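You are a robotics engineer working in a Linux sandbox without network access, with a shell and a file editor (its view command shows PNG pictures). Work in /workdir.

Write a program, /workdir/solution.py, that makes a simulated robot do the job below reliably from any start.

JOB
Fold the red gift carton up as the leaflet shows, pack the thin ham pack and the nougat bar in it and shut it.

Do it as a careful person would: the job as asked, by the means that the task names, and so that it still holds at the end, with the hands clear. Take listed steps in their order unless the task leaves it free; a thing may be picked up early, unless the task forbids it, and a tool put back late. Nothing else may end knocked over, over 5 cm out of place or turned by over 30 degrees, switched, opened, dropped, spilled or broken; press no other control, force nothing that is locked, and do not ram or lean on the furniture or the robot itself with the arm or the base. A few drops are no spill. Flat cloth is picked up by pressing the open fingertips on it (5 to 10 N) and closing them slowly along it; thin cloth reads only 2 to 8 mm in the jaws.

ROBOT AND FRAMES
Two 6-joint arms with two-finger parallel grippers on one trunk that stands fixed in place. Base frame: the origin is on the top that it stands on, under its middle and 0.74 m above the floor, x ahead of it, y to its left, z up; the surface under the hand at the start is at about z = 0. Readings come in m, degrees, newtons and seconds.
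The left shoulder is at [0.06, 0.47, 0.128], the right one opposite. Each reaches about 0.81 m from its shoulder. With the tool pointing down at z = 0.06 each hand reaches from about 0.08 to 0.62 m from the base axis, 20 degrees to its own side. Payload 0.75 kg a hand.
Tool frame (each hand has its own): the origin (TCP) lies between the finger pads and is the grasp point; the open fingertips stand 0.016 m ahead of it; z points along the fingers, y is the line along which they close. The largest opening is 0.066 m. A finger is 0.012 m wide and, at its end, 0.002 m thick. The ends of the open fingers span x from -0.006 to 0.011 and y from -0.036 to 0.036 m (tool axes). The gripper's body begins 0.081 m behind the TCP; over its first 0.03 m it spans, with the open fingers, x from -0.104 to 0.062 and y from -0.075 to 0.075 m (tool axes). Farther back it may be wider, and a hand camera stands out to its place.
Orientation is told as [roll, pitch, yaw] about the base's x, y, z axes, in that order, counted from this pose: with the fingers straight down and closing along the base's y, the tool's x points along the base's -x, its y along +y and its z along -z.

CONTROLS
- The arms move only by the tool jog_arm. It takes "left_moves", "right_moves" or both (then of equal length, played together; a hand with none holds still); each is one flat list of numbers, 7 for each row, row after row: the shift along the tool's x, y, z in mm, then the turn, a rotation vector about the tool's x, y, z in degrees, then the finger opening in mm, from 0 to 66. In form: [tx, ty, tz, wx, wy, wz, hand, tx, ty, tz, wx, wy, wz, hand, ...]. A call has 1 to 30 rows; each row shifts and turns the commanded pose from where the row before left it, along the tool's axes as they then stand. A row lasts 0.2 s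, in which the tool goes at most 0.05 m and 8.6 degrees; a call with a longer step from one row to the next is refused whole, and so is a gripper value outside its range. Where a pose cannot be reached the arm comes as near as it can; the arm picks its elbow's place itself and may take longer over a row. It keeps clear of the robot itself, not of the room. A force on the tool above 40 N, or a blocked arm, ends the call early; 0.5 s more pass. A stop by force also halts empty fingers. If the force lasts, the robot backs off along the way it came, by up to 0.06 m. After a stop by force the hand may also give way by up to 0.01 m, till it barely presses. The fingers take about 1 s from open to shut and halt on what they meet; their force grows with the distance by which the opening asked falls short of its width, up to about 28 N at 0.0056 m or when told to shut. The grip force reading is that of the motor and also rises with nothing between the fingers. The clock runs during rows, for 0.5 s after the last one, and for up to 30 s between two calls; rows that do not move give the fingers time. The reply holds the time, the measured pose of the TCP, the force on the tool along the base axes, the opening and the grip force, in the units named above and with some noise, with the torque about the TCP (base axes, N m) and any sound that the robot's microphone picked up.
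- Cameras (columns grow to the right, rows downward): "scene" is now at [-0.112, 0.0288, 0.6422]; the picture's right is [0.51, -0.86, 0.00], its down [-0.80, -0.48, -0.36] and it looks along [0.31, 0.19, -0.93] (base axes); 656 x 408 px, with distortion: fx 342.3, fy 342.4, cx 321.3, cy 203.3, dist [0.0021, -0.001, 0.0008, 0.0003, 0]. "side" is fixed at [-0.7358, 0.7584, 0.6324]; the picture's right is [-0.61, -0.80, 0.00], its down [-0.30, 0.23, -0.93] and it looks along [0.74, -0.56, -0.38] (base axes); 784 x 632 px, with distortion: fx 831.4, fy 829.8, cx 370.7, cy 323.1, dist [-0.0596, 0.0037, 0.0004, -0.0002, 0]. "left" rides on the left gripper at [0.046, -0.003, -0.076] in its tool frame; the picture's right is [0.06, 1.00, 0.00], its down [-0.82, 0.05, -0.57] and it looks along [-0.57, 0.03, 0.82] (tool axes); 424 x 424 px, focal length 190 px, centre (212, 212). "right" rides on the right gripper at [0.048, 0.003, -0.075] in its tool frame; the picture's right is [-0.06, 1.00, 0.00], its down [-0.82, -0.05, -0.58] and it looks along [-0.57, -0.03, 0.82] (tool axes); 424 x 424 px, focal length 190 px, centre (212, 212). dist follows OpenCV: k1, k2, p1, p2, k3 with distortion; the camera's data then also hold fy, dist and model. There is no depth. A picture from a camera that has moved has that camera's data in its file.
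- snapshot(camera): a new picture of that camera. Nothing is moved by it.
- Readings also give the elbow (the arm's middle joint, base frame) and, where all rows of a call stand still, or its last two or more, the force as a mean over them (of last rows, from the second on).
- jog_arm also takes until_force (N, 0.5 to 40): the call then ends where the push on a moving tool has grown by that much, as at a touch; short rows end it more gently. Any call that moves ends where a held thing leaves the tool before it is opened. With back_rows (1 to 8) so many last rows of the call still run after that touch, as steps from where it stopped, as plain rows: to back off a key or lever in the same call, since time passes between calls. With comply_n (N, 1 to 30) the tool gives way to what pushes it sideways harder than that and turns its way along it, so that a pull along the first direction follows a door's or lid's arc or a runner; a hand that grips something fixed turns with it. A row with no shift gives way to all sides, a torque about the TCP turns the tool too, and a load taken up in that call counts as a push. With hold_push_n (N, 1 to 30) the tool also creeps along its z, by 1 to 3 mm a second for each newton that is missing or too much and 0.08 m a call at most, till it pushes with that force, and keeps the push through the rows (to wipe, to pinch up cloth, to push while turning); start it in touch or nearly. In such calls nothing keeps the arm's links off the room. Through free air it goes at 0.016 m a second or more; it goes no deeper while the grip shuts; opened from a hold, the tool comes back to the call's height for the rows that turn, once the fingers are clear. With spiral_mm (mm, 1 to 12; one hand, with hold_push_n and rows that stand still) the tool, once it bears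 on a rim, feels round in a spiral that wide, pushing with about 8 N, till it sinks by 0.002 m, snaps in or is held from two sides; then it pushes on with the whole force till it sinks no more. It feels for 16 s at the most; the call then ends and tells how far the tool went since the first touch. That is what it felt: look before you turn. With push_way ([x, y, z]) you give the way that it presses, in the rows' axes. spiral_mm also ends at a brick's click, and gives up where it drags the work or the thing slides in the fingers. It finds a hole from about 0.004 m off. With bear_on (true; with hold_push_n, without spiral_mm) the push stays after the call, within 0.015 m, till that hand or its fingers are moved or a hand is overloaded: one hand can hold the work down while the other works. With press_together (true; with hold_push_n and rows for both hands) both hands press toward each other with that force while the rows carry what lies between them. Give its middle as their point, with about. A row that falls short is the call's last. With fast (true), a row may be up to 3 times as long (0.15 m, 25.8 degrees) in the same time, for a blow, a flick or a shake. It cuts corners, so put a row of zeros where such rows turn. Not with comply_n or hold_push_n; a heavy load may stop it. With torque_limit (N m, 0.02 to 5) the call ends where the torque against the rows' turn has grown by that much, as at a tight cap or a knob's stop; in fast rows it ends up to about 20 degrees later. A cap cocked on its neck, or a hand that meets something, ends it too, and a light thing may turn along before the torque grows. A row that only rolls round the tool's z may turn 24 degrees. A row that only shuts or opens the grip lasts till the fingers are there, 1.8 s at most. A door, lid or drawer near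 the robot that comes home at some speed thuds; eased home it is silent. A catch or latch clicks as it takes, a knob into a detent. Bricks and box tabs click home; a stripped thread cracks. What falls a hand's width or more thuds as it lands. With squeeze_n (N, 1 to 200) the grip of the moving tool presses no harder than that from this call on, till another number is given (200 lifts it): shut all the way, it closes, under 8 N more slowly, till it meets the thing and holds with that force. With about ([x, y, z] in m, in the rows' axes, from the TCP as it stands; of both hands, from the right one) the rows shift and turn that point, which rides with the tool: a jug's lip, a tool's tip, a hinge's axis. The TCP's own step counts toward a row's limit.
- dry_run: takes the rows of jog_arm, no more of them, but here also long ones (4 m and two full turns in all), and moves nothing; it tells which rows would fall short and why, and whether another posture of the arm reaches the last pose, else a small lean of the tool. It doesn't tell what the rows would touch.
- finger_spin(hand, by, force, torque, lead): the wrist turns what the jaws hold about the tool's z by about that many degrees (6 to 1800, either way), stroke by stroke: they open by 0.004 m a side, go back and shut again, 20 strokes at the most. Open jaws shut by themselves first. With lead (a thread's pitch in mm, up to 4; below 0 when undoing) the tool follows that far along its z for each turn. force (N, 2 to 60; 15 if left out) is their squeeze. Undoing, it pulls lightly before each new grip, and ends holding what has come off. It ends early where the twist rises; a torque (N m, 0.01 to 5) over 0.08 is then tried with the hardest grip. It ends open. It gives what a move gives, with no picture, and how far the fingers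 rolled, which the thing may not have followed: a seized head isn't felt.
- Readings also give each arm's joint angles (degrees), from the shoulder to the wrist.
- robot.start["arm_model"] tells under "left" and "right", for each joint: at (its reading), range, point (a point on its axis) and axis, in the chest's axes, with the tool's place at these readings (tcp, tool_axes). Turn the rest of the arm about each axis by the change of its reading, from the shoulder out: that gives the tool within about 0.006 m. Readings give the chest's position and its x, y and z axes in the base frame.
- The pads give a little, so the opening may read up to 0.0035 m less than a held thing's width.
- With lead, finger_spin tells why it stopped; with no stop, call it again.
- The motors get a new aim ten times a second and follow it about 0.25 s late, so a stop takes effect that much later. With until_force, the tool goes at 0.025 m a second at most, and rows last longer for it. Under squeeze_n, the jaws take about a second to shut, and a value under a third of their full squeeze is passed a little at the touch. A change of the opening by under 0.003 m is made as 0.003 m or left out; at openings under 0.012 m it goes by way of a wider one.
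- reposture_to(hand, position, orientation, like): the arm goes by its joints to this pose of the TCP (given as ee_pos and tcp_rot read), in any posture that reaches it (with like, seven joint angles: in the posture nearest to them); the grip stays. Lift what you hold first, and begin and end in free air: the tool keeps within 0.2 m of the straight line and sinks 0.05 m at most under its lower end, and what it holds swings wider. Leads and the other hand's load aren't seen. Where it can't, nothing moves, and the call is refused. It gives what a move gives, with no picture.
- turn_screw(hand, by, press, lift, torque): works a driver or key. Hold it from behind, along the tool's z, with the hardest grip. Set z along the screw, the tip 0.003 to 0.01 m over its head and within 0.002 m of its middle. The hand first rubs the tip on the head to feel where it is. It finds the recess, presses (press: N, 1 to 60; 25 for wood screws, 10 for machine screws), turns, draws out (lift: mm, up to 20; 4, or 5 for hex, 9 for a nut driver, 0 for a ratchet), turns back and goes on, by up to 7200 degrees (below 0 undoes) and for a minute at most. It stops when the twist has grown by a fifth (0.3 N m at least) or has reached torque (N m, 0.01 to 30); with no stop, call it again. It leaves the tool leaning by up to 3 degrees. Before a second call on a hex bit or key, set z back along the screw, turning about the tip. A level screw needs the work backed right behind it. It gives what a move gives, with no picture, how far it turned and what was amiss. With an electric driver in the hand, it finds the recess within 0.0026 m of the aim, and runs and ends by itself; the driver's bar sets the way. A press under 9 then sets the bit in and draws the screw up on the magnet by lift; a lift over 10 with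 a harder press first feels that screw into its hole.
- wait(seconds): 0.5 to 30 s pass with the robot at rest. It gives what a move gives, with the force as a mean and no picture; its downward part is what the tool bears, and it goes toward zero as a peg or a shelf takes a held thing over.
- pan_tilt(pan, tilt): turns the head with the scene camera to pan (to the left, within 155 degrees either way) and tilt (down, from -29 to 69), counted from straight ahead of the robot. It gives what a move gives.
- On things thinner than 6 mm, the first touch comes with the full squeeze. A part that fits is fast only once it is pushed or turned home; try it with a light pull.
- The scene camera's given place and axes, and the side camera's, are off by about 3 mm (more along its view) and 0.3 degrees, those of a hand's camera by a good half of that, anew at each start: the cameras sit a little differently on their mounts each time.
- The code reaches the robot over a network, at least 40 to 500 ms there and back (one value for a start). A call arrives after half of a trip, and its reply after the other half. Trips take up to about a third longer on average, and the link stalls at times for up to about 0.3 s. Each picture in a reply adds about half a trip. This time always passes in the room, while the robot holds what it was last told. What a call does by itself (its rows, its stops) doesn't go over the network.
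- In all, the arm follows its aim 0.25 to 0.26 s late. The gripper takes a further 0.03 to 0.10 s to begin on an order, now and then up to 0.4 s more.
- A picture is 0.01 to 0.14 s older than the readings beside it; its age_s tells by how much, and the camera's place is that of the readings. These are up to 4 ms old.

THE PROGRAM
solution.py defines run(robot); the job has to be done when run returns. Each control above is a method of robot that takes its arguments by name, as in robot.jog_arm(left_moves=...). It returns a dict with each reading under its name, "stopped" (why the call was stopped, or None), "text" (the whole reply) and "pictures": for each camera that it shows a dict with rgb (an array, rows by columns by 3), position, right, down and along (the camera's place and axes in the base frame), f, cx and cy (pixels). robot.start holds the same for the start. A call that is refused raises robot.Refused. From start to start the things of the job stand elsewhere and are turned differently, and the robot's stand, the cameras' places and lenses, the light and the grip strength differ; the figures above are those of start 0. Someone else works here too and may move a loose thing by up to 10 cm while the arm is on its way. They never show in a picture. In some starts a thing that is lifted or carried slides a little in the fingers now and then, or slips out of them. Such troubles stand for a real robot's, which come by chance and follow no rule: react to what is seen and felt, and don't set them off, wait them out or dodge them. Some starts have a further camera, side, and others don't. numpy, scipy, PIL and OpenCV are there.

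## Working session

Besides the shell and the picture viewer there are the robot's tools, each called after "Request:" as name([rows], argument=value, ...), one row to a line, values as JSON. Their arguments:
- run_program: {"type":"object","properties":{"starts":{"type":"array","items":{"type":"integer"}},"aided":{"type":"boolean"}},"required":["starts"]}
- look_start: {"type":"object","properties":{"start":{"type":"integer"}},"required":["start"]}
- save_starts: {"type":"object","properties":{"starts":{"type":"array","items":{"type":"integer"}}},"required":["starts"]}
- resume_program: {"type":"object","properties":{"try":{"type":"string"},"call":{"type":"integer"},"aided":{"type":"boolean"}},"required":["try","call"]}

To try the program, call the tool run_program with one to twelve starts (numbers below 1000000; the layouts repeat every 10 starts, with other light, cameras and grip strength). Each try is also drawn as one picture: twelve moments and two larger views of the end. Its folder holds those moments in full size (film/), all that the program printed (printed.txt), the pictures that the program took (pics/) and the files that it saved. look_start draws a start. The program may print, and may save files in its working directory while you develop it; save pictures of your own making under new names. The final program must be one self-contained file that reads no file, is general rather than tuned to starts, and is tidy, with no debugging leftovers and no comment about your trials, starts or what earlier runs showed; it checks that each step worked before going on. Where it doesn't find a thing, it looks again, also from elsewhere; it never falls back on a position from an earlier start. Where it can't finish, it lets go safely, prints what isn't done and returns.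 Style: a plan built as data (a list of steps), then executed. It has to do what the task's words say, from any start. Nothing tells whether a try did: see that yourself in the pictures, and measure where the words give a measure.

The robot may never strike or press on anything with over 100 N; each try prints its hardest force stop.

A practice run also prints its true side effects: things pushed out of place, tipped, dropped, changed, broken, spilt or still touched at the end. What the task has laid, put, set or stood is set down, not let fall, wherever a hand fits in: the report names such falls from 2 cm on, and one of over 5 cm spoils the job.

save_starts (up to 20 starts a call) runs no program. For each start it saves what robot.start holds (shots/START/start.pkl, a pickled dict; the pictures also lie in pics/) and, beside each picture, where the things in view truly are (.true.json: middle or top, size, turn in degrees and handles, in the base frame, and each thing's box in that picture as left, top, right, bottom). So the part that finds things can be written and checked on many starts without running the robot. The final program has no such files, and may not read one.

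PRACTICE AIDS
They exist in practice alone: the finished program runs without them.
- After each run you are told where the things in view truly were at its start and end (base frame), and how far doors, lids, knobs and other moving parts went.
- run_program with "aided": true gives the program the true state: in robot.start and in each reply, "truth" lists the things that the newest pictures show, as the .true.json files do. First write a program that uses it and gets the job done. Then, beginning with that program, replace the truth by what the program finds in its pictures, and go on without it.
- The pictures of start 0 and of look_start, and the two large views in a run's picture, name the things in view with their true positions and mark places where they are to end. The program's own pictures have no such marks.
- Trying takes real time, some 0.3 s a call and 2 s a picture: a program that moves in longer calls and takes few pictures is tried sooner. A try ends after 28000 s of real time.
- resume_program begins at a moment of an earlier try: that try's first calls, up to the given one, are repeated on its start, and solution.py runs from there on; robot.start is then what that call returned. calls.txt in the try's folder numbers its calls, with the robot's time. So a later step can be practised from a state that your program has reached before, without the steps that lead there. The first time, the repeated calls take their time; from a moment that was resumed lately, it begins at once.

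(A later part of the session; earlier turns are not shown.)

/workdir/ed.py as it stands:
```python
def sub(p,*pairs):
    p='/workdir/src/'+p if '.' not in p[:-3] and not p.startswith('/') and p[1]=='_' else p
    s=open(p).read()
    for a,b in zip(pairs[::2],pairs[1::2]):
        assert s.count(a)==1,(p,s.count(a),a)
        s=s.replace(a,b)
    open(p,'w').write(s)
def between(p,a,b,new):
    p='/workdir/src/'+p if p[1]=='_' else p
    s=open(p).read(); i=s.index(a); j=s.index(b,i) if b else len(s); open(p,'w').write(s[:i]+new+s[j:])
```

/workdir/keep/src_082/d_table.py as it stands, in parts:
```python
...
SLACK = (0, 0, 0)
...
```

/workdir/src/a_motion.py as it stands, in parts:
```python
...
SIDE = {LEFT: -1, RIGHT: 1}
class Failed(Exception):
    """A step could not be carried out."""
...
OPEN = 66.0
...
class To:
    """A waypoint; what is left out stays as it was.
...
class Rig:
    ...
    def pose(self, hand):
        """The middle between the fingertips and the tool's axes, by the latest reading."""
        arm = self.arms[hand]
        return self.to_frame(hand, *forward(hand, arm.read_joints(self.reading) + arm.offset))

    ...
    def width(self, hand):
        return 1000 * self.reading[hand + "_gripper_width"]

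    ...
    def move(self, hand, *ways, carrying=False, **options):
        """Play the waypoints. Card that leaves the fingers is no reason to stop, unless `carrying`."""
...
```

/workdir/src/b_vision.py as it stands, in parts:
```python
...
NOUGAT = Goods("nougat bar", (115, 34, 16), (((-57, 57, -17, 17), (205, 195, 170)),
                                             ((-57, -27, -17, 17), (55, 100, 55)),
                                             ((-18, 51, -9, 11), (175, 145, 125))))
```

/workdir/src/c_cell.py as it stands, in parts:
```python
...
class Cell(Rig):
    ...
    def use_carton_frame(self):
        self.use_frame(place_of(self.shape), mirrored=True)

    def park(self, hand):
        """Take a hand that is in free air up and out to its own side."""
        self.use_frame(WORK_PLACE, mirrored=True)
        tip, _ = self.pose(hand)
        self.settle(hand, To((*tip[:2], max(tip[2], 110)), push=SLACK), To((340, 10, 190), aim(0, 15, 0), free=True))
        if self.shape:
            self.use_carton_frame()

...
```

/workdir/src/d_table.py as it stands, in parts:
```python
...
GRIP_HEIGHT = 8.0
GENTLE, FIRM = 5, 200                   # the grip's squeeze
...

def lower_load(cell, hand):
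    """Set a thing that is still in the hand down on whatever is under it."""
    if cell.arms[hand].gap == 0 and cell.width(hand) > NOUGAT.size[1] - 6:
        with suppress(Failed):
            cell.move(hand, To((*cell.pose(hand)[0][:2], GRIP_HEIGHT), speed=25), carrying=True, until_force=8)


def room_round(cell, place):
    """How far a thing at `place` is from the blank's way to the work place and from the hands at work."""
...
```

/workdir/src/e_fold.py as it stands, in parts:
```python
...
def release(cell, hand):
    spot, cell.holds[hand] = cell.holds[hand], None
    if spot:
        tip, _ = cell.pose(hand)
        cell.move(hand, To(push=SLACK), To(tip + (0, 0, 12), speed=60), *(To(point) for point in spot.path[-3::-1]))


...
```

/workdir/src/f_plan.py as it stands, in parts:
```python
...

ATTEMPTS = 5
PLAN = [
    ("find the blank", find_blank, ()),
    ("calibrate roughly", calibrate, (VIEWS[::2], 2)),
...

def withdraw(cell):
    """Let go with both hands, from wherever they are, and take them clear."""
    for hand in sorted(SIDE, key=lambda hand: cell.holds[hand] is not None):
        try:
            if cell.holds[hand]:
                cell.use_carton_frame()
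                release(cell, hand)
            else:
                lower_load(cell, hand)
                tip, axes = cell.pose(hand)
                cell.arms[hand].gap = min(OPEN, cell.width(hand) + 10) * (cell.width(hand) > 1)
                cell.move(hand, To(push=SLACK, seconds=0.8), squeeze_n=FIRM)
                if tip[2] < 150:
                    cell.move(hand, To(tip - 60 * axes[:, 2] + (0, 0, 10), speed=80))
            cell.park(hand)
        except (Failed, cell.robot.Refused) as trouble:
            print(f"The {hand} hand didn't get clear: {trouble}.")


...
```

```bash
cd /workdir && cat src/a_motion.py src/c_cell.py
```

```text
"""Fold the gift carton, pack the ham and the nougat in it, and shut it.

Lengths are in mm, angles in degrees and forces in N unless a name says otherwise.
The carton's frame has its origin under the middle of the floor panel, x along the
long walls, y toward the lid and z up.
"""
import re
from contextlib import suppress
from copy import copy
from dataclasses import dataclass, replace

import cv2
import numpy as np
from scipy.optimize import least_squares
from scipy.spatial.transform import Rotation

LEFT, RIGHT = "left", "right"
OTHER = {LEFT: RIGHT, RIGHT: LEFT}
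SIDE = {LEFT: -1, RIGHT: 1}


class Failed(Exception):
    """A step could not be carried out."""


# ---------------------------------------------------------------- geometry

def turn(x=0.0, y=0.0, z=0.0):
    """Matrix of a rotation vector in degrees."""
    return cv2.Rodrigues(np.radians([float(x), float(y), float(z)]))[0]


def turn_vector(matrix):
    return np.degrees(Rotation.from_matrix(matrix).as_rotvec())


def cos(angle):
    return np.cos(np.radians(angle))


def sin(angle):
    return np.sin(np.radians(angle))


def wrap(angle):
    return (angle + 180.0) % 360.0 - 180.0


def azimuth(vector):
    return np.degrees(np.arctan2(vector[1], vector[0]))


def on_table(place, point=(0.0, 0.0, 0.0)):
    """Where a point of a thing at `place` (x, y, yaw) is."""
    return np.array([place[0], place[1], 0.0]) + np.asarray(point) @ turn(z=place[2]).T


def apart(place, other):
    """The distance and the angle between two places."""
    return np.hypot(place[0] - other[0], place[1] - other[1]), abs(wrap(place[2] - other[2]))


def aim(camera, lean=0.0, toward=0.0):
    """Tool axes: fingers down, the hand camera on the side `camera` (an azimuth),
    then the gripper's body leant by `lean` toward the azimuth `toward`."""
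    return (turn(-lean * sin(toward), lean * cos(toward), 0) @ turn(z=camera)
            @ np.diag([1.0, -1.0, -1.0]))


def tilt(camera, out, front):
    """Tool axes with the gripper's body leant outward and toward the front."""
    return aim(camera, np.hypot(out, front), azimuth((out, -front)))


def rolled(roll, out):
    """Tool axes leant outward, the jaws' line then turned about the lid's hinge."""
    return turn(x=roll) @ aim(0, out, 0)


# ---------------------------------------------------------------- the arms

SHOULDER = {LEFT: np.array([60.0, 470.0, 128.0]), RIGHT: np.array([60.0, -470.0, 128.0])}
UPPER_ARM, FOREARM, HAND_LENGTH = np.array([60.0, 0.0, 300.0]), 300.0, 199.7
FLANGE = np.array([[0.0, 0.0, 1.0], [0.0, 1.0, 0.0], [-1.0, 0.0, 0.0]])
POINTING_DOWN = np.diag([-1.0, 1.0, -1.0])
FINGERTIP = np.array([3.0, 0.0, 16.0])
OPEN = 66.0
SLACK = (0, 0, 0)       # no push
JOINT_SIGN = {LEFT: np.array([-1, 1, 1, -1, 1, -1]), RIGHT: np.ones(6)}
JOINT_LOW = np.array([-172.0, -101.0, 22.0, -172.0, 8.0, -172.0])
JOINT_HIGH = np.array([172.0, 67.0, 175.0, 172.0, 123.0, 172.0])
STIFFNESS = np.radians([108.0, 250.0, 255.0, 53.0, 104.0, 25.0])   # N m per degree
FRICTION_LAG = np.array([0.31, 0.08, 0.48, 0.19, 0.12, 0.32])
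LAG_PER_LOAD = np.array([0.0, 0.147, 0.0, 0.0, 0.0, 0.0])


def chain(hand, q):
    """Fingertip, tool axes, joint axes and joint places for the joint angles q."""
    waist = turn(z=q[0])
    upper = waist @ turn(y=q[1])
    fore = upper @ turn(y=q[2] - 90)
    rolled = fore @ turn(x=q[3])
    bent = rolled @ turn(y=q[4])
    axes = bent @ turn(x=q[5]) @ FLANGE
    shoulder = SHOULDER[hand]
    elbow = shoulder + upper @ UPPER_ARM
    wrist = elbow + fore[:, 0] * FOREARM
    tip = wrist + axes[:, 2] * HAND_LENGTH + axes @ FINGERTIP
    joint_axes = np.array([waist[:, 2], waist[:, 1], waist[:, 1], fore[:, 0], rolled[:, 1], bent[:, 0]])
    return tip, axes, joint_axes, np.array([shoulder, shoulder, elbow, wrist, wrist, wrist])


def forward(hand, q):
    return chain(hand, q)[:2]


def inverse(hand, tip, axes):
    """The joint angles for a pose, with the elbow up and the wrist bent down; None if out of range."""
    wrist = tip - axes @ FINGERTIP - axes[:, 2] * HAND_LENGTH - SHOULDER[hand]
    upper = np.linalg.norm(UPPER_ARM)
    crook = np.degrees(np.arctan2(UPPER_ARM[0], UPPER_ARM[2]))
    stretch = (wrist @ wrist - upper ** 2 - FOREARM ** 2) / (2 * upper * FOREARM)
    if abs(stretch) > 1:
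        return None
    bend = np.degrees(np.arccos(stretch))
    q0 = azimuth(wrist)
    q1 = np.degrees(np.arctan2(np.hypot(*wrist[:2]), wrist[2])
                    - np.arctan2(FOREARM * sin(bend), upper + FOREARM * stretch)) - crook
    q2 = bend + crook
    m = (turn(z=q0) @ turn(y=q1 + q2 - 90)).T @ axes @ FLANGE.T
    q = np.r_[q0, q1, q2, np.degrees([np.arctan2(m[1, 0], -m[2, 0]), np.arccos(np.clip(m[0, 0], -1, 1)),
                                      np.arctan2(m[0, 1], m[0, 2])])]
    return q if np.all(q > JOINT_LOW) and np.all(q < JOINT_HIGH) else None


def nearest(hand, tip, axes, near, stride):
    """Joint angles within `stride` of `near` for a pose; at the arm's limits the tool's axes give a little."""
    def misses(q):
        reached, reached_axes = forward(hand, q)
        return np.r_[reached - tip, turn_vector(axes.T @ reached_axes) / 5]

    q = inverse(hand, tip, axes)
    if q is None or np.abs(q - near).max() > stride:
        low, high = np.maximum(JOINT_LOW, near - stride), np.minimum(JOINT_HIGH, near + stride)
        result = least_squares(misses, np.clip(near, low + 0.1, high - 0.1), bounds=(low, high), xtol=1e-3)
        if np.linalg.norm(result.fun) > 5:
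            raise Failed(f"the {hand} hand cannot reach {tip.round()}")
        q = result.x
    return q


def joint_loads(hand, q, push):
    """Joint torques (N m): from the arm's own weight, and from pushing with the fingertip."""
    tip, axes, joint_axes, places = chain(hand, q)
    shoulder, elbow, wrist = places[0], places[2], places[3]
    centres = np.array([(shoulder + elbow) / 2, (elbow + wrist) / 2, wrist + 0.15 * (elbow - wrist),
                        wrist + 40 * axes[:, 2], tip - axes @ [28, 0, 121]])
    weights = np.array([3.98, 2.84, 1.99, 1.42, 3.41])
    carried = np.arange(1, 6)[None, :] >= np.arange(6)[:, None]
    levers = np.cross(joint_axes[:, None], centres[None] - places[:, None]) / 1000
    return -(levers[..., 2] * carried) @ weights, np.cross(joint_axes, tip - places) @ push / 1000


@dataclass
class To:
    """A waypoint; what is left out stays as it was.

    With `jaw` (a direction) the point is that of the fingertip on that side, not the
    middle between the two. `push` is the force to bear on whatever is there. `free`
    goes there by the joints instead of along a straight line.
    """
    point: object = None
    axes: object = None
    gap: float = None
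    push: object = None
    jaw: object = None
    speed: float = 130.0
    seconds: float = 0.0
    free: bool = False


class Arm:
    """One arm: its calibration, its aim, and the rows that take it to a new aim."""

    def __init__(self, hand, reading):
        self.hand = hand
        self.offset = np.zeros(6)       # true joint angles less the read ones
        self.gap = min(OPEN, 1000 * reading[hand + "_gripper_width"])
        self.adopt(reading)

    def read_pose(self, reading):
        axes = Rotation.from_euler("xyz", reading[self.hand + "_tcp_rot"], degrees=True).as_matrix()
        axes = axes @ POINTING_DOWN
        return 1000 * np.array(reading[self.hand + "_ee_pos"]) + axes @ FINGERTIP, axes

    def read_joints(self, reading):
        coarse = np.delete(reading[self.hand + "_joint angles"], 2) * JOINT_SIGN[self.hand]
        fine = inverse(self.hand, *self.read_pose(reading))
        return coarse if fine is None or np.abs(fine - coarse).max() > 2 else fine

    def adopt(self, reading):
        """Take the measured pose as the aim, as the robot does after a stop."""
        self.q = self.read_joints(reading) + self.offset
        self.sent = self.read_pose(reading)
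        self.lag, self.push = np.zeros(6), np.zeros(3)

    def command(self, q, push):
        """The pose to ask for so that the soft arm comes to q and pushes as wanted."""
        weight, pushing = joint_loads(self.hand, q, push)
        lag = (FRICTION_LAG + LAG_PER_LOAD * np.abs(weight)) * self.lag
        asked = q - self.offset + lag + (pushing - weight) / STIFFNESS
        return forward(self.hand, np.clip(asked, JOINT_LOW - 2, JOINT_HIGH + 2))

    def poses_to(self, tip, axes, gap, push, way):
        """The poses to ask for, one for each row, on the way to a new aim."""
        tip0, axes0 = forward(self.hand, self.q)
        q0, gap0, push0 = self.q, self.gap, self.push
        twist = turn_vector(axes0.T @ axes)
        if way.free:
            goal = nearest(self.hand, tip, axes, q0, 360)
            change = np.abs(goal - q0)
            count = max(change[:3].sum() / 4, change[1:].sum() / 9, np.linalg.norm(twist) / 6)
        else:
            count = np.linalg.norm(twist) / min(7, way.speed / 8)
        count = max(count, np.linalg.norm(tip - tip0) / (0.2 * way.speed),
                    np.linalg.norm(push - push0) / 7, way.seconds / 0.2, 1)
        count = int(np.ceil(count - 1e-6))
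        poses = []
        for share in np.arange(1, count + 1) / count:
            if way.free:
                q = q0 + share * (goal - q0)
            else:
                q = nearest(self.hand, tip0 + share * (tip - tip0), axes0 @ turn(*(share * twist)), self.q, 40)
            self.lag = np.clip(self.lag + (q - self.q) / 0.08, -1, 1)
            self.q, self.gap, self.push = q, gap0 + share * (gap - gap0), push0 + share * (push - push0)
            poses.append((*self.command(q, self.push), self.gap))
        return poses

    def row_toward(self, tip, axes, gap):
        """One row from the last pose sent toward this one, and whether it gets there."""
        tip0, axes0 = self.sent
        centre0 = tip0 - axes0 @ FINGERTIP
        shift, twist = tip - axes @ FINGERTIP - centre0, turn_vector(axes0.T @ axes)
        count = int(max(np.linalg.norm(shift) / 49, np.linalg.norm(twist) / 8.5)) + 1
        axes = axes0 @ turn(*(twist / count))
        self.sent = centre0 + shift / count + axes @ FINGERTIP, axes
        return [round(float(value), 4) for value in (*(axes0.T @ shift / count), *(twist / count), gap)], count == 1


class Rig:
    """Both arms, moved in a frame on the table.

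    In the carton's frame the left hand's waypoints are mirrored, so that +x is each
    hand's own side and one set of figures serves both ends of the carton.
    """

    def __init__(self, robot):
        self.robot = robot
        self.reading, self.clicks = robot.start, 0
        self.arms = {hand: Arm(hand, robot.start) for hand in SIDE}
        self.use_frame()

    def use_frame(self, place=(0.0, 0.0, 0.0), mirrored=False):
        self.origin = on_table(place)
        self.frame = {hand: turn(z=place[2]) @ np.diag([SIDE[hand] if mirrored else 1, 1, 1]) for hand in SIDE}

    def to_base(self, hand, point, axes):
        frame = self.frame[hand]
        return self.origin + frame @ point, frame @ axes @ np.diag([1, round(np.linalg.det(frame)), 1])

    def to_frame(self, hand, point, axes):
        frame = self.frame[hand]
        return frame.T @ (point - self.origin), frame.T @ axes @ np.diag([1, round(np.linalg.det(frame)), 1])

    def pose(self, hand):
        """The middle between the fingertips and the tool's axes, by the latest reading."""
        arm = self.arms[hand]
        return self.to_frame(hand, *forward(hand, arm.read_joints(self.reading) + arm.offset))

    def held_back(self, hand):
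        """How far a hand is from its aim."""
        return np.linalg.norm(self.pose(hand)[0] - self.to_frame(hand, *forward(hand, self.arms[hand].q))[0])

    def width(self, hand):
        return 1000 * self.reading[hand + "_gripper_width"]

    def plan(self, hand, ways):
        """An arm as it is after the waypoints, and the poses that take it through them."""
        arm, poses = copy(self.arms[hand]), []
        for way in ways:
            tip, axes = self.to_frame(hand, *forward(hand, arm.q))
            axes = axes if way.axes is None else way.axes
            gap = arm.gap if way.gap is None else way.gap
            push = arm.push if way.push is None else self.frame[hand] @ np.array(way.push, float)
            if way.point is not None:
                tip = np.array(way.point, float)
                if way.jaw is not None:
                    tip -= axes[:, 1] * np.sign(axes[:, 1] @ way.jaw) * gap / 2
            poses += arm.poses_to(*self.to_base(hand, tip, axes), gap, push, way)
        return arm, poses

    def can_move(self, hand, *ways):
        try:
            self.plan(hand, ways)
        except Failed:
            return False
        return True

    def move(self, hand, *ways, carrying=False, **options):
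        """Play the waypoints. Card that leaves the fingers is no reason to stop, unless `carrying`."""
        arm, poses = self.plan(hand, ways)
        self.arms[hand], done = arm, 0
        while done < len(poses):
            rows, aims = [], []
            while done < len(poses) and len(aims) < 30:
                row, arrived = arm.row_toward(*poses[done])
                rows += row
                aims.append(done)
                done += arrived
            self.note(self.robot.jog_arm(**{hand + "_moves": rows}, **options))
            trouble = self.reading["stopped"] or "".join(re.findall(r"out of reach", self.reading["text"]))
            row = re.search(r"row (\d+).*left the tool", trouble)
            if row and not carrying:
                done = aims[min(int(row[1]), len(aims)) - 1]
                self.send(OTHER[hand], *self.arms[OTHER[hand]].sent)
                self.send(hand, *poses[done][:2])
            elif trouble:
                self.anchor()
                raise Failed(f"a move ended early ({trouble.split(';')[0]})")

    def make_up(self, hand):
        """Push harder by what it takes to bring a hand that is held back to its aim."""
        arm = self.arms[hand]
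        _, _, joint_axes, places = chain(hand, arm.q)
        tip, reached = forward(hand, arm.q)[0], forward(hand, arm.read_joints(self.reading) + arm.offset)[0]
        levers = np.radians(np.cross(joint_axes, tip - places))
        softness = levers.T @ (np.degrees(levers) / 1000 / STIFFNESS[:, None])
        extra = np.clip(np.linalg.solve(softness, tip - reached), -8, 8)
        self.move(hand, To(push=self.frame[hand].T @ (arm.push + extra), seconds=0.6))

    def note(self, reading):
        self.reading = reading
        self.clicks += len(re.findall(r"heard:.*click", reading["text"]))

    def pause(self, seconds):
        self.note(self.robot.wait(seconds=seconds))

    def send(self, hand, tip, axes):
        """Ask for a pose outright: a stop makes both arms forget the one that their rows count from."""
        self.note(self.robot.reposture_to(
            hand=hand, position=list((tip - axes @ FINGERTIP) / 1000),
            orientation=list(Rotation.from_matrix(axes @ POINTING_DOWN).as_euler("xyz", degrees=True)),
            like=list(self.reading[hand + "_joint angles"])))
        self.arms[hand].sent = tip, axes

    def settle(self, hand, *ways):
        """Move through free air, and there clear the small errors that the rows have added up."""
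        self.move(hand, *ways)
        self.send(hand, *self.arms[hand].sent)

    def anchor(self):
        """Have both hands stay where they are."""
        for arm in self.arms.values():
            arm.adopt(self.reading)
        for hand, arm in self.arms.items():
            self.send(hand, *arm.command(arm.q, arm.push))

    def has_room(self, hand, point, axes):
        """Whether the hand gets straight to a pose without meeting the robot's own body."""
        arm, q = self.arms[hand], inverse(hand, *self.to_base(hand, np.array(point, float), axes))
        if q is None:
            return False
        (tip0, axes0), (tip, axes) = arm.sent, arm.command(q, arm.push)
        shift = axes0.T @ (tip - axes @ FINGERTIP - tip0) + FINGERTIP
        row = [float(value) for value in (*shift, *turn_vector(axes0.T @ axes), OPEN)]
        return "fall short" not in self.robot.dry_run(**{hand + "_moves": row})["text"]


# ---------------------------------------------------------------- arms and cameras together

SCENE = "scene"
ALL_CAMERAS = (SCENE, LEFT, RIGHT)
WORK_PLACE = np.array([300.0, 0.0, -88.0])
LOOKOUTS = (((230, -40, 260), aim(0, 15, 0)), ((450, -20, 230), aim(-90, 5, -90)), ((250, -130, 240), aim(0)))


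class Cell(Rig):
    """The arms, the cameras with their calibration, and what is known of the carton."""

    def __init__(self, robot):
        super().__init__(robot)
        self.mounts = {}
        for hand, arm in self.arms.items():
            tip, axes = arm.read_pose(robot.start)
            picture = Picture(robot.start["pictures"][hand])
            self.mounts[hand] = axes.T @ (picture.position - tip), axes.T @ picture.axes
        self.camera_errors = {camera: np.zeros(6) for camera in ALL_CAMERAS}
        self.gains = {camera: colour_gains(robot.start["pictures"][camera]) for camera in self.camera_errors}
        self.shape = None                   # the carton as it was last seen
        self.folds = {}                     # the angles that its hinges are taken to have
        self.locked = set()                 # the hinges that can move no more
        self.holds = dict.fromkeys(SIDE)    # where each hand holds it down
        self.places = {}                    # where the goods were last seen

    def camera_pose(self, hand, q, error):
        tip, axes = forward(hand, q)
        offset, mount = self.mounts[hand]
        return tip + axes @ (offset + error[:3]), axes @ turn(*error[3:]) @ mount

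    def picture(self, camera):
        """A new picture, with its camera where calibration puts it."""
        picture = Picture(self.robot.snapshot(camera=camera)["pictures"][camera], self.gains[camera])
        error = self.camera_errors[camera]
        if camera == SCENE:
            return picture.moved(error[:3], error[3:], picture.position)
        arm, (offset, mount) = self.arms[camera], self.mounts[camera]
        axes = picture.axes @ mount.T
        read = arm.read_joints(self.reading)
        joints = inverse(camera, picture.position - axes @ offset, axes)
        picture.joints = read if joints is None else joints
        picture.position, picture.axes = self.camera_pose(camera, picture.joints + arm.offset, error)
        return picture

    def guesses(self, picture, loose):
        """Shapes that the carton may have, the likeliest first, each with the hinges that may be at other angles."""
        def all_loose(shape):
            return {**{hinge: shape[hinge] + np.arange(-100, 41, 10) for hinge in self.folds
                       if hinge not in self.locked}, **loose}

        shape = {**flat_blank(place_of(self.shape)), **self.folds}
        if shape["back"] < 30 and not any(spot and spot.on_floor for spot in self.holds.values()):
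            shape.update(floor=shape["back"], back=0)       # it rests on the lid, with the floor in the air
        yield shape, loose
        yield shape, all_loose(shape)
        for undone in (0, 1 / 3, 2 / 3, 1):     # it may have been moved, and the last fold may not have held
            guess = {key: shape[key] + undone * (self.shape[key] - shape[key]) for key in shape}
            guess = find_carton(guess, picture, 150, 45)
            yield guess, loose
            yield guess, all_loose(guess)

    def look(self, loose=None, cameras=(SCENE,)):
        """Find the carton anew, and let waypoints count from it.

        Each hinge in `loose` may be at any of the angles given for it.
        """
        pictures, share, found = [self.picture(camera) for camera in cameras], 0, None
        for guess, hinges in self.guesses(pictures[0], loose or {}):
            new_share, new = fit_carton(guess, pictures, hinges)
            if new_share > share + 0.05:
                share, found = new_share, new
            if share > GOOD_FIT:
                break
        if share < FAIR_FIT:
            share, found = fit_carton(find_carton(self.shape, pictures[0], 300, 180), pictures, loose or {})
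            if share < GOOD_FIT:
                raise Failed("the carton isn't seen in the shape that it should have")
        self.shape = found
        self.use_carton_frame()
        return found

    def use_carton_frame(self):
        self.use_frame(place_of(self.shape), mirrored=True)

    def park(self, hand):
        """Take a hand that is in free air up and out to its own side."""
        self.use_frame(WORK_PLACE, mirrored=True)
        tip, _ = self.pose(hand)
        self.settle(hand, To((*tip[:2], max(tip[2], 110)), push=SLACK), To((340, 10, 190), aim(0, 15, 0), free=True))
        if self.shape:
            self.use_carton_frame()

    def survey(self):
        """Pictures of the whole table, one after another: the head's, then the hands' from above."""
        yield self.picture(SCENE)
        for hand in SIDE:
            for point, axes in LOOKOUTS:
                self.use_frame(WORK_PLACE, mirrored=True)
                self.move(hand, To(point, axes, OPEN, free=True), To(seconds=0.4))
                picture = self.picture(hand)
                self.park(hand)
                yield picture


# ---------------------------------------------------------------- finding the blank, and calibration

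# Views of the flat blank: the camera's side, the hand's lean, where it leans, the distance.
VIEWS = ((90, 25, -60, 240), (90, 20, 60, 240), (45, 40, -45, 230), (0, 35, 45, 250), (0, 50, 0, 270),
         (-60, 40, -45, 280), (-90, 55, 25, 260), (-110, 50, 0, 300), (-120, 25, -60, 300))
SIGHT = np.array([-0.28, 0.0, 0.96])    # the hand camera's best line of sight, in the tool's axes


def find_blank(cell, attempt):
    cell.robot.pan_tilt(pan=0, tilt=58)
    cell.anchor()
    for hand in SIDE:
        cell.park(hand)
    for picture in cell.survey():
        share, shape = fit_carton(find_carton(flat_blank((250, 0, 0)), picture, 400, 180), [picture], {})
        if share > FAIR_FIT:
            cell.shape = shape
            return
    raise Failed("the flat carton isn't seen")


def sight_blank(cell, hand, views, swing):
    """Joint angles, and the camera's place and axes in the blank's frame, for each view in reach."""
    blank = flat_blank(place_of(cell.shape))
    middle = on_table(place_of(blank), MIDDLE)
    outward = SIDE[hand] * (SHOULDER[hand] + [200, 0, 0] - middle)
    cell.use_frame((*middle[:2], azimuth(outward) + swing), mirrored=True)
    sightings = []
    for camera, lean, toward, distance in views:
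        axes = aim(camera, lean, toward)
        tip = [20, -10, 0] - axes @ (distance * SIGHT + cell.mounts[hand][0])
        wrist = cell.to_base(hand, tip - 215 * axes[:, 2], axes)[0]
        ways = To(tip, axes, OPEN, free=True), To(seconds=0.4)
        if wrist[0] > 480 or np.linalg.norm((wrist - SHOULDER[hand])[:2]) < 130 or not cell.can_move(hand, *ways):
            continue
        cell.move(hand, *ways)
        picture = cell.picture(hand)
        shape, points, share = fit(find_carton(blank, picture, 70, 10), [picture],
                                   dict(zip(CAMERA, (15, 15, 15, 4, 4, 4))), (20, 12, 7, 4, 2.5, 2))
        if points > 100 and share > 0.65:
            seen, rotation = corrected(picture, shape), turn(z=-shape["yaw"])
            sightings.append((picture.joints, rotation @ (seen.position - on_table(place_of(shape))),
                              rotation @ seen.axes))
    cell.park(hand)
    return sightings


def calibrate(cell, attempt, views, least):
    """Find the joints' offsets and the cameras' errors from views of the flat blank."""
    before = place_of(cell.look())
    sightings = {hand: sight_blank(cell, hand, VIEWS if attempt else views, 15 * sin(90 * attempt)) for hand in SIDE}
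    picture = cell.picture(SCENE)
    if max(apart(place_of(cell.look()), before)) > 2 or min(map(len, sightings.values())) < max(1, least - attempt):
        raise Failed("too few steady views of the blank")
    arm_spreads = [3, 3, 3, 3, 3, 3, 2, 2, 2, 0.2, 0.2, 0.2]
    spreads = np.array([4, 4, 0.5, *arm_spreads, *arm_spreads])

    def misses(steps):
        figures, found = steps * spreads, [steps]
        place = before + figures[:3]
        for hand, errors in zip(SIDE, figures[3:].reshape(2, 12)):
            for joints, position, axes in sightings[hand]:
                model_position, model_axes = cell.camera_pose(hand, joints + errors[:6], errors[6:])
                position, axes = on_table(place, position), turn(z=place[2]) @ axes
                found += [(position - model_position + (axes - model_axes) @ [0, -60, 170]) / 0.7,
                          turn_vector(axes @ model_axes.T) / 0.2]
        return np.concatenate(found)

    result = least_squares(misses, np.zeros(len(spreads)), loss="soft_l1", f_scale=2)
    if np.median(np.abs(result.fun[len(spreads):])) > 2:
        raise Failed("the views of the blank don't agree")
    figures = result.x * spreads
    for hand, errors in zip(SIDE, figures[3:].reshape(2, 12)):
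        arm = cell.arms[hand]
        arm.q, arm.offset, cell.camera_errors[hand] = arm.q + errors[:6] - arm.offset, errors[:6], errors[6:]
    cell.shape = flat_blank(before + figures[:3])
    shape, _, _ = fit(cell.shape, [picture], dict(zip(CAMERA, (3, 3, 4, 0.3, 0.3, 0.3))))
    cell.camera_errors[SCENE] = cell.camera_errors[SCENE] + [shape[key] for key in CAMERA]
    cell.use_carton_frame()
```

```bash
cd /workdir && grep -n "^HAM\|^NOUGAT\|^CARD" src/*.py && cat > /tmp/e.py <<'EOF'
from ed import *
sub('d_table.py', '''def lower_load(cell, hand):
    """Set a thing that is still in the hand down on whatever is under it."""
    if cell.arms[hand].gap == 0 and cell.width(hand) > NOUGAT.size[1] - 6:
        with suppress(Failed):
            cell.move(hand, To((*cell.pose(hand)[0][:2], GRIP_HEIGHT), speed=25), carrying=True, until_force=8)


''', '')
sub('f_plan.py', '''def withdraw(cell):
    """Let go with both hands, from wherever they are, and take them clear."""
    for hand in sorted(SIDE, key=lambda hand: cell.holds[hand] is not None):
        try:
            if cell.holds[hand]:
                cell.use_carton_frame()
                release(cell, hand)
            else:
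                lower_load(cell, hand)
                tip, axes = cell.pose(hand)
                cell.arms[hand].gap = min(OPEN, cell.width(hand) + 10) * (cell.width(hand) > 1)
                cell.move(hand, To(push=SLACK, seconds=0.8), squeeze_n=FIRM)
                if tip[2] < 150:
                    cell.move(hand, To(tip - 60 * axes[:, 2] + (0, 0, 10), speed=80))
            cell.park(hand)
''', '''def back_off(cell, hand):
    """Set down what a hand still carries, open it a little, and draw it back along its fingers."""
    if cell.arms[hand].gap == 0 and cell.width(hand) > NOUGAT.size[1] - 6:
        with suppress(Failed):
            cell.move(hand, To((*cell.pose(hand)[0][:2], GRIP_HEIGHT + 4), speed=25), carrying=True, until_force=8)
    tip, axes = cell.pose(hand)
    in_carton = cell.locked and np.all(np.abs(tip) < (65, 30, 50))
    cell.arms[hand].gap = min(WEDGING if in_carton else OPEN, cell.width(hand) + 10) * (cell.width(hand) > 1)
    cell.move(hand, To(push=SLACK, seconds=0.8), squeeze_n=FIRM)
    if tip[2] < 150:
        cell.move(hand, To(tip - 60 * axes[:, 2] + (0, 0, 10), speed=80))


def withdraw(cell):
    """Let go with both hands, from wherever they are, and take them clear."""
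    if cell.shape:
        cell.use_carton_frame()
    for hand in sorted(SIDE, key=lambda hand: cell.holds[hand] is not None):
        try:
            if cell.holds[hand]:
                release(cell, hand)
            else:
                back_off(cell, hand)
            cell.park(hand)
''')
sub('f_plan.py', '''ATTEMPTS = 5
''', '''ATTEMPTS = 5
WEDGING = 43.0      # opened wider than this, the fingers wedge between the long walls and lift the carton
''')
EOF
python - < /tmp/e.py; cat dv.py; cat dev.sh; cat runs/083*/log.txt | head -60
```

```text
src/b_vision.py:7:CARD_REDNESS, GREY_REDNESS = 0.27, 0.065
src/b_vision.py:117:CARD = 3.0
src/b_vision.py:322:HAM = Goods("ham pack", (110, 38, 17), (((-55, 55, -18, 18), (135, 55, 55)), ((-53, 53, 12, 18), (195, 175, 150)),
src/b_vision.py:324:NOUGAT = Goods("nougat bar", (115, 34, 16), (((-57, 57, -17, 17), (205, 195, 170)),


# ================= DEV AIDS
import builtins, pickle, sys, base64, time, traceback
_LOG=open('log.txt','w')
def print(*a,**k): builtins.print(*a,file=_LOG,flush=True)
np.set_printoptions(precision=1,suppress=True,linewidth=200)
SHORT={'front':'F','back':'B','lid':'lid','tuck':'tuck'}; TRUE={'front wall':'F','back wall':'B','lid':'lid','tuck flap':'tuck'}
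for s_ in ('left','right'):
    for n_,k_ in (('front ear','fe'),('back ear','be'),('outer wall','o'),('wall top','t'),('inner wall','i'),('wing','w')):
        SHORT[s_+' '+n_]=TRUE[s_+' '+n_.replace('wing','lid wing')]=s_[0].upper()+k_
CFG=dict(stop=99,watch=(),cams=('scene',),state=None,calls=0)
class Proxy:
    def __init__(s,robot): s.r=robot; s.start=robot.start; s.Refused=robot.Refused; s.calls=CFG['calls']; s.T={}; s.ang={}; s.t=robot.start.get('time_s',0); s.place=None; s.snaps=0; s.take(robot.start)
    def take(s,r):
        for t in r.get('truth') or []: s.T[t['name'].replace('red gift carton ','')]=t
        s.t=r.get('time_s',s.t)
    def __getattr__(s,name):
        def call(**k):
            s.calls+=1; s.snaps+=name=='snapshot'; r=getattr(s.r,name)(**k); s.take(r)
            x=[l for l in r['text'].split('\n') if l and not l.startswith(('left_','right_','chest','head','time_s')) and 'joints allow' not in l and 'stops so' not in l] if name not in ('snapshot','dry_run') else []
            if name=='dry_run' and 'fall short' in r['text']: print('      dry',r['text'][:230].replace('\n',' '))
            if x: print('      !!',s.t,name,where(),*x,'| stopped' if r.get('stopped') else '')
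            return r
        return call
    def where(s,name):
        t=s.T.get(name); return None if t is None else np.array([t['centre'][0]*1000,t['centre'][1]*1000,t['yaw']])
    def news(s):
        o=''
        for n,k in TRUE.items():
            if n in s.T and abs(s.T[n]['now']-s.ang.get(k,0))>1.5: s.ang[k]=s.T[n]['now']; o+=f' {k}={s.ang[k]:.0f}'
        pl=s.where('red gift carton')
        if pl is not None:
            if s.place is None or np.abs(rel(pl,s.place)).max()>1.5:
                if s.place is not None: o+=f' moved{rel(pl,s.place)}'
                s.place=pl
            if s.T['red gift carton']['tilt']>1.5: o+=f" tilt={s.T['red gift carton']['tilt']}"
        return o
def watched(): return DEV['step'] in CFG['watch'] and DEV.get('on',True)
def rel(a,b): return np.r_[turn(z=-b[2])[:2,:2]@(a-b)[:2],wrap(a[2]-b[2])]
def where(n=2):
    f=sys._getframe(1); o=[]
    while f and len(o)<n:
        if f.f_code.co_name not in ('call','move','where','_look','_move','_fit','look','pause','carry_out','run','<genexpr>','<listcomp>','<dictcomp>','_find','_check','_picture','settle'): o.append(f'{f.f_code.co_name}:{f.f_lineno}')
        if f.f_code.co_name=='carry_out': break
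        f=f.f_back
    return '<'.join(o)
_o=dict(look=Cell.look,move=Rig.move,fit=fit,find=Goods.find); DEV=dict(step=0,fit=None,cell=None)
def _fit(*a,**k): r=_o['fit'](*a,**k); DEV['fit']=r[1:]; return r
def _look(s,loose=None,*a,**k):
    R=s.robot
    try: sh=_o['look'](s,loose,*a,**k)
    except Failed: print(f'   look[{R.t} c{R.calls}] {where()} FAILED fit={DEV["fit"]}',R.news()); raise
    pl=R.where('red gift carton'); e=f'err{rel(place_of(sh),pl)}' if pl is not None else f'at{place_of(sh)}'
    print(f'   look[{R.t} c{R.calls}] {where()} {e} n{DEV["fit"][0]}/{DEV["fit"][1]:.2f}',*(f'~{SHORT.get(k,k)}:{sh[k]:.0f}' for k in dict.fromkeys(['back','lid',*(loose or {})]) if abs(sh[k])>3 or k in (loose or {})),R.news())
    return sh
def _move(s,hand,*ways,**k):
    n=CFG.get('split')
    if n and watched() and len(ways)>n and where(1).split(':')[0] not in ('hold','release','rest','park'):
        for i in range(0,len(ways),n): _move(s,hand,*ways[i:i+n],**k)
        return
    _o['move'](s,hand,*ways,**k); R=s.robot; tg=s.to_frame(hand,*forward(hand,s.arms[hand].q))[0]; o=''
    if watched() and where(1).split(':')[0] not in ('release','rest','park','withdraw'):
        for c in CFG['cams']: R.snapshot(camera=hand if c=='hand' else c)
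    o=R.news()
    a=s.arms[hand]; TRK.append((hand,DEV['step'],where(1),a.q-a.offset,a.read_joints(s.reading),a.lag.copy(),a.push.copy(),np.array(s.reading[hand+'_wrist_force']))); pickle.dump(TRK,open('trk.pkl','wb'))
    h=OTHER[hand]
    if s.holds[h]: o+=f" |H e{(s.pose(h)[0]-s.to_frame(h,*forward(h,s.arms[h].q))[0]).round()} F{np.linalg.norm(s.reading[h+'_wrist_force']):.0f}"
    print(f"      mv[{R.t} c{R.calls}] {where()} {hand[0]} to{tg.round()} e{s.pose(hand)[0]-tg} F{(s.frame[hand].T@np.array(s.reading[hand+'_wrist_force'])).round()} w{s.width(hand):.1f}",o)
def _find(s,picture,middle,reach,*a):
    score,place=_o['find'](s,picture,middle,reach,*a); R=DEV['cell'].robot; t=R.where({'ham pack':'thin ham pack'}.get(s.name,s.name))
    print(f'   find[c{R.calls}] {where(1)} {s.name} r{reach} {score:.2f} at{place}',f'err{rel(place,t)}' if t is not None and place is not None else ''); return score,place
_o['picture']=Cell.picture; _o['check']=check_fold; PICS=[]; TRK=[]
def _picture(s,camera):
    p=_o['picture'](s,camera); R=s.robot; R.news_ang={k:R.T[n]['now'] for n,k in TRUE.items() if n in R.T}
    PICS.append(dict(n=R.snaps,cam=camera,step=DEV['step'],where=where(3),position=p.position,axes=p.axes,joints=getattr(p,'joints',None),shape=s.shape,folds=dict(s.folds),true=R.news_ang,place=R.where('red gift carton'),call=R.calls)); pickle.dump(PICS,open('pics.pkl','wb')); return p
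def _check(cell,*a,**k):
    if CFG.get('hands'): [cell.picture(h) for h in SIDE if not cell.holds[h]]
    return _o['check'](cell,*a,**k)
Cell.picture=_picture; check_fold=_check
Cell.look=_look; Rig.move=_move; fit=_fit; Goods.find=_find
_HOLDS={k:v for k,v in globals().items() if isinstance(v,Hold)}
def _dump(c):
    d=dict(vars(c)); d.pop('robot'); d['arms']={h:dict(vars(a)) for h,a in c.arms.items()}; d['reading']={k:v for k,v in c.reading.items() if k not in ('pictures','truth','arm_model')}
    d['holds']={h:next((k for k,v in _HOLDS.items() if v is s),None) for h,s in c.holds.items()}; d['places']={g.name:p for g,p in c.places.items()}
    return pickle.dumps(d)
def _load(robot,blob):
    d=pickle.loads(blob); c=Cell.__new__(Cell); vars(c).update(d); c.robot=robot; c.arms={}
    for h,v in d['arms'].items(): c.arms[h]=Arm.__new__(Arm); vars(c.arms[h]).update(v)
    c.holds={h:_HOLDS.get(k) for h,k in d['holds'].items()}; c.places={g:d['places'][g.name] for g in (HAM,NOUGAT) if g.name in d['places']}
    return c
def run(robot):
    if CFG.get('states'): _,name,calls,blob=min(CFG['states'],key=lambda s:abs(s[0]+.5-robot.start['time_s'])+1000*(s[0]>robot.start['time_s']+1)); CFG.update(state=(name,blob),calls=calls)
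    R=Proxy(robot); first=0; states={}; t0=time.process_time()
    if CFG['state']: name,blob=CFG['state']; cell=_load(R,base64.b64decode(blob)); first=[s[0] for s in PLAN].index(name)
    else: cell=Cell(R)
    if CFG['state'] and robot.start['time_s']-cell.reading['time_s']>5:
        cell.reading=robot.start; cell.holds=dict.fromkeys(SIDE); cell.folds.update(CFG.get('folds',{}).get(first,{}))
        for h in SIDE: cell.arms[h].gap=min(OPEN,cell.width(h))
        cell.anchor(); n_,a_,g_=PLAN[first]; PLAN[first]=(n_,lambda c,k,*g:a_(c,k+1,*g),g_); print('as a retry')
    DEV['cell']=cell; globals()['ATTEMPTS']=CFG.get('attempts',ATTEMPTS)
    try:
        for i,step in enumerate(PLAN):
            if i<first: continue
            states[i]=(step[0],R.calls,_dump(cell)); pickle.dump(states,open('states.pkl','wb')); DEV['step']=i
            if i>CFG['stop'] or i>=first+CFG.get('steps',99): print('STOP'); return
            print(f'{i} {step[0]} [{R.t} c{R.calls} cpu{time.process_time()-t0:.0f}]')
            if 'hook' in CFG: CFG['hook'](cell,i)
            if not carry_out(cell,*step): print('NOT DONE from',step[0]); builtins.print('NOT DONE',step[0]); return
            if step[1] is calibrate: print('   off',*(a.offset for a in cell.arms.values()),*cell.camera_errors.values())
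        withdraw(cell); R.snapshot(camera='scene'); R.news(); print('DONE',R.t,{k:round(v) for k,v in R.ang.items()})
    except Exception: print('CRASH',traceback.format_exc()); builtins.print('CRASH')
#!/bin/bash
# ./dev.sh ["stop=5,watch=(7,)"] [RUN:STEP ...] : build solution.py with the dev aids (and resume states)
cd /workdir; cat src/*.py dv.py > solution.py; echo "CFG.update($1)" >> solution.py
[ -f extra.py ] && cat extra.py >> solution.py
shift
[ -n "$1" ] && python - "$@" <<'PY'
import sys,glob,pickle,base64
S=[]
for a in sys.argv[1:]:
    run,step=a.split(':'); d=glob.glob(f'runs/{run}')or glob.glob(f'runs/{run}*'); assert len(d)==1,d
    name,calls,blob=pickle.load(open(d[0]+'/states.pkl','rb'))[int(step)]
    S.append((pickle.loads(blob)['reading']['time_s'],name,calls,base64.b64encode(blob))); print('resume',d[0][5:],'call',calls,name,S[-1][0])
open('solution.py','a').write(f"CFG.update(states={S!r})\n")
PY
python -c "compile(open('solution.py').read(),'s','exec')"
as a retry
21 pack the ham [1133.2 c388 cpu0]
      mv[1134.5 c389] park:794<pack:1509 l to[340.  10. 190.] e[0.4 0.3 0.2] F[-0.  1. -1.] w0.0  Lw=92 Ro=90 Rt=93 Ri=86 Rw=95
      mv[1136.8 c391] park:794<pack:1509 r to[340.  10. 190.] e[ 0.2 -0.4  0.2] F[ 0. -2. -2.] w65.7 
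   look[1137.8 c393] _bad_look:1766<pack:1510 err[ 1.4  6.3 -0.4] n183/0.82 ~B:88 ~lid:-39 
      mv[1147.3 c395] pack:1513<<lambda>:1749 l to[-0. -3. 85.] e[ 1.5  1.9 -0.4] F[ 6. -2. -0.] w46.0  F=90 B=89 lid=-40 tuck=51 Lo=90 Lt=82 Li=98
   find[c396] offset_of:1484 ham pack r(60, 24) 0.07 at[274.7 -52.7  79.6] err[-117.4  -33.9  -21.4]
      mv[1150.6 c397] leave:1496<pack:1516 l to[150. -90. 110.] e[-0.5  0.3 -0.8] F[-3.  2.  0.] w46.0  Rfe=89
      mv[1156.2 c398] park:794<leave:1497 l to[340.  10. 190.] e[-0.3 -0.3  0. ] F[-1.  3.  1.] w46.0 
   find[c400] locate:920 ham pack r520 0.81 at[223.4  59.4 100. ] err[ 2.5 -5.  -1. ]
      mv[1168.7 c402] touch_down:1048<pick_upright:1469 l to[223.  59.  18.] e[-1.5 -0.5  1.5] F[0. 1. 8.] w0.8  Rbe=89
      mv[1170.6 c403] drag:1057<pick_upright:1470 l to[192.  57.  19.] e[-0.5  0.7  0.3] F[ 1. -5.  2.] w0.8 
      mv[1172.5 c404] drag:1057<pick_upright:1470 l to[161.  54.  20.] e[-0.2  0.7  0.5] F[ 2. -5.  3.] w0.8 
      mv[1174.0 c405] lift_off:1061<pick_upright:1471 l to[160.  55.  50.] e[-0.7 -0.2 -0.8] F[-0. -0. -2.] w0.8 
      mv[1182.8 c407] park:794<lift_off:1062 l to[340.  10. 190.] e[ 0.2 -0.4  0. ] F[-0.  2.  1.] w0.8 
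   find[c409] locate:920 ham pack r520 0.85 at[162.9  56.9 100. ] err[ 2.6 -6.6 -2. ]
      mv[1194.5 c412] pick:962<pick_upright:1474 l to[163.  57. 100.] e[-0.5 -1.1 -2. ] F[-2.  4.  0.] w66.1 
   find[c413] look_down_at:949 ham pack r60 0.79 at[162.9  56.9 100. ] err[ 2.6 -6.6 -2. ]
   find[c413] look_down_at:950 ham pack r8 0.80 at[162.1  55.7 102. ] err[ 1.6 -5.6  0. ]
      mv[1196.1 c414] grasp_for:938<pick:964 l to[162.  56. 100.] e[ 0.4 -1.2 -1.5] F[-0.  4.  0.] w66.1  Lfe=89
      mv[1198.5 c416] pick:965<pick_upright:1474 l to[162.  56.  28.] e[-1.2  0.3 -1.2] F[ 0. -1.  2.] w66.1 
   find[c417] look_down_at:949 ham pack r60 0.78 at[162.1  55.7 100. ] err[ 1.6 -5.6 -2. ]
   find[c417] look_down_at:950 ham pack r8 0.78 at[162.4  54.7 102. ] err[ 0.6 -5.6  0. ]
      mv[1200.3 c418] pick:970<pick_upright:1474 l to[162.  56.   8.] e[-1.5  0.2 -1.8] F[ 0. -1.  0.] w66.1 
      mv[1204.3 c419] pick:971<pick_upright:1474 l to[162.  56.   8.] e[-1.6  3.  -4.3] F[1. 1. 2.] w37.6 
      mv[1205.6 c420] pick:973<pick_upright:1474 l to[162.  56.  40.] e[-0.8 -0.7 -1.7] F[ 0. -0. -2.] w37.6 
Attempt 1 to pack the ham failed: test 1.
      mv[1208.5 c421] lower_load:991<withdraw:1620 l to[161.  55.   8.] e[-0.7  1.3 -1.7] F[ 0. -0.  1.] w37.6 
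      mv[1210.4 c422] withdraw:1623 l to[161.  55.   8.] e[-1.3  2.3 -3.2] F[-1.  2. -0.] w47.9 
      mv[1212.2 c423] withdraw:1625 l to[161.  56.  76.] e[-0.6 -0.  -0.9] F[ 1.  0. -2.] w47.9 
      mv[1220.5 c425] park:794<withdraw:1626 l to[340.  10. 190.] e[-0.3  0.3 -1.4] F[-2.  2.  1.] w47.9 
      mv[1223.3 c427] withdraw:1623 r to[327. -11. 190.] e[-0.6  1.5  3. ] F[1. 0. 1.] w65.7 
      mv[1224.5 c428] park:794<withdraw:1626 r to[340.  10. 190.] e[-0.5 -0.1 -0.7] F[-1.  2.  1.] w65.7 
      mv[1226.8 c430] park:794<pack:1509 l to[340.  10. 190.] e[-0.2 -0.5 -0.5] F[ 0. -1. -2.] w47.9 
      mv[1229.3 c432] park:794<pack:1509 r to[340.  10. 190.] e[-1.3 -0.6 -0.3] F[ 1. -2. -2.] w65.7 
   look[1230.4 c434] _bad_look:1766<pack:1510 err[ 1.2  6.2 -0.3] n202/0.90 ~B:88 ~lid:-38 
      mv[1239.8 c436] pack:1513<<lambda>:1749 l to[ 0. -3. 85.] e[ 1.5  1.6 -0.9] F[ 5. -3. -0.] w44.8 
   find[c437] offset_of:1484 ham pack r(60, 24) 0.08 at[274.9 -51.1  79.7] err[-124.4  -94.1  -22.3]
      mv[1243.1 c438] leave:1496<pack:1516 l to[150. -90. 110.] e[-0.8  0.5 -1.1] F[-3.  1. -1.] w44.8 
      mv[1248.8 c439] park:794<leave:1497 l to[340.  10. 190.] e[ 0.4 -0.2 -0.1] F[-1.  2.  1.] w44.8 
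   find[c441] locate:920 ham pack r520 0.84 at[162.9  56.9 100. ] err[ 4.5 -7.  -2. ]
      mv[1260.5 c444] pick:962<pick_upright:1474 l to[163.  57. 100.] e[-0.2 -1.7 -1.1] F[ 0.  4. -0.] w65.7 
   find[c445] look_down_at:949 ham pack r60 0.79 at[163.6  53.  100. ] err[ 0.5 -6.9 -2. ]
   find[c445] look_down_at:950 ham pack r8 0.79 at[162.4  53.7 102. ] err[ 1.5 -5.9  0. ]
      mv[1262.2 c446] grasp_for:938<pick:964 l to[162.  54. 100.] e[ 0.7  0.5 -0.4] F[-1.  4. -2.] w65.7 
      mv[1266.0 c448] pick:965<pick_upright:1474 l to[162.  54.  28.] e[-0.5  0.4 -1.3] F[ 1. -0.  1.] w65.7 
   find[c449] look_down_at:949 ham pack r60 0.78 at[162.4  53.7 100. ] err[ 1.5 -5.9 -2. ]
   find[c449] look_down_at:950 ham pack r8 0.77 at[161.5  53.5 102. ] err[ 1.5 -4.9  0. ]
      mv[1267.9 c450] pick:970<pick_upright:1474 l to[162.  54.   8.] e[-1.1  0.3 -0.9] F[0. 0. 2.] w65.7 
      mv[1271.8 c451] pick:971<pick_upright:1474 l to[162.  54.   8.] e[-2.1  2.3 -3.6] F[-0.  2.  3.] w37.6 
      mv[1273.1 c452] pick:973<pick_upright:1474 l to[162.  54.  40.] e[-1.1 -0.7 -1.2] F[ 0.  0. -3.] w37.6 
      mv[1279.0 c453] set_down:1016<pick_upright:1477 l to[ 90. 255.  40.] e[ 0.1  0.2 -0.7] F[ 0. -4. -2.] w37.6 
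      mv[1280.6 c454] set_down:1017<pick_upright:1477 l to[ 90. 255.   7.] e[-0.9  0.5 -0.6] F[1. 0. 2.] w37.6 
      mv[1282.3 c455] let_go_of:984<set_down:1019 l to[ 90. 255.   7.] e[-1.   1.  -2.3] F[ 0. -0.  0.] w42.6 
      mv[1283.6 c456] set_down:1020<pick_upright:1477 l to[ 90. 255.  30.] e[-0.2 -0.2 -0.3] F[ 0.  0. -2.] w42.6 
      mv[1289.7 c457] park:794<set_down:1021 l to[340.  10. 190.] e[-1.2 -0.2 -0.6] F[-0. -0. -2.] w42.6 
   find[c459] locate:920 ham pack r520 0.82 at[ 92. 256.  90.] err[ 5. -8.  0.]
      mv[1298.5 c461] pick:962<pick_upright:1474 l to[ 92. 256. 100.] e[0.3 0.6 0.7] F[ 0. -2.  1.] w63.8 
   find[c462] look_down_at:949 ham pack r60 0.75 at[ 92. 252.  90.] err[ 1. -8.  0.]
   find[c462] look_down_at:950 ham pack r8 0.79 at[ 90. 254.  90.] err[ 3. -6.  0.]
```

```bash
cd /workdir && cat > extra.py <<'EOF'
_T={'a':0,'b':0}
_off=offset_of
def offset_of(cell,hand,goods,top,across):
    if across==10 and _T.setdefault(goods.name,0)==0:
        _T[goods.name]=1; raise Failed('test 2')
    return _off(cell,hand,goods,top,across)
EOF
./dev.sh "steps=3,watch=(),attempts=4" 079_start121:21
```

```text
resume 079_start121 call 386 pack the ham 1052.2
```

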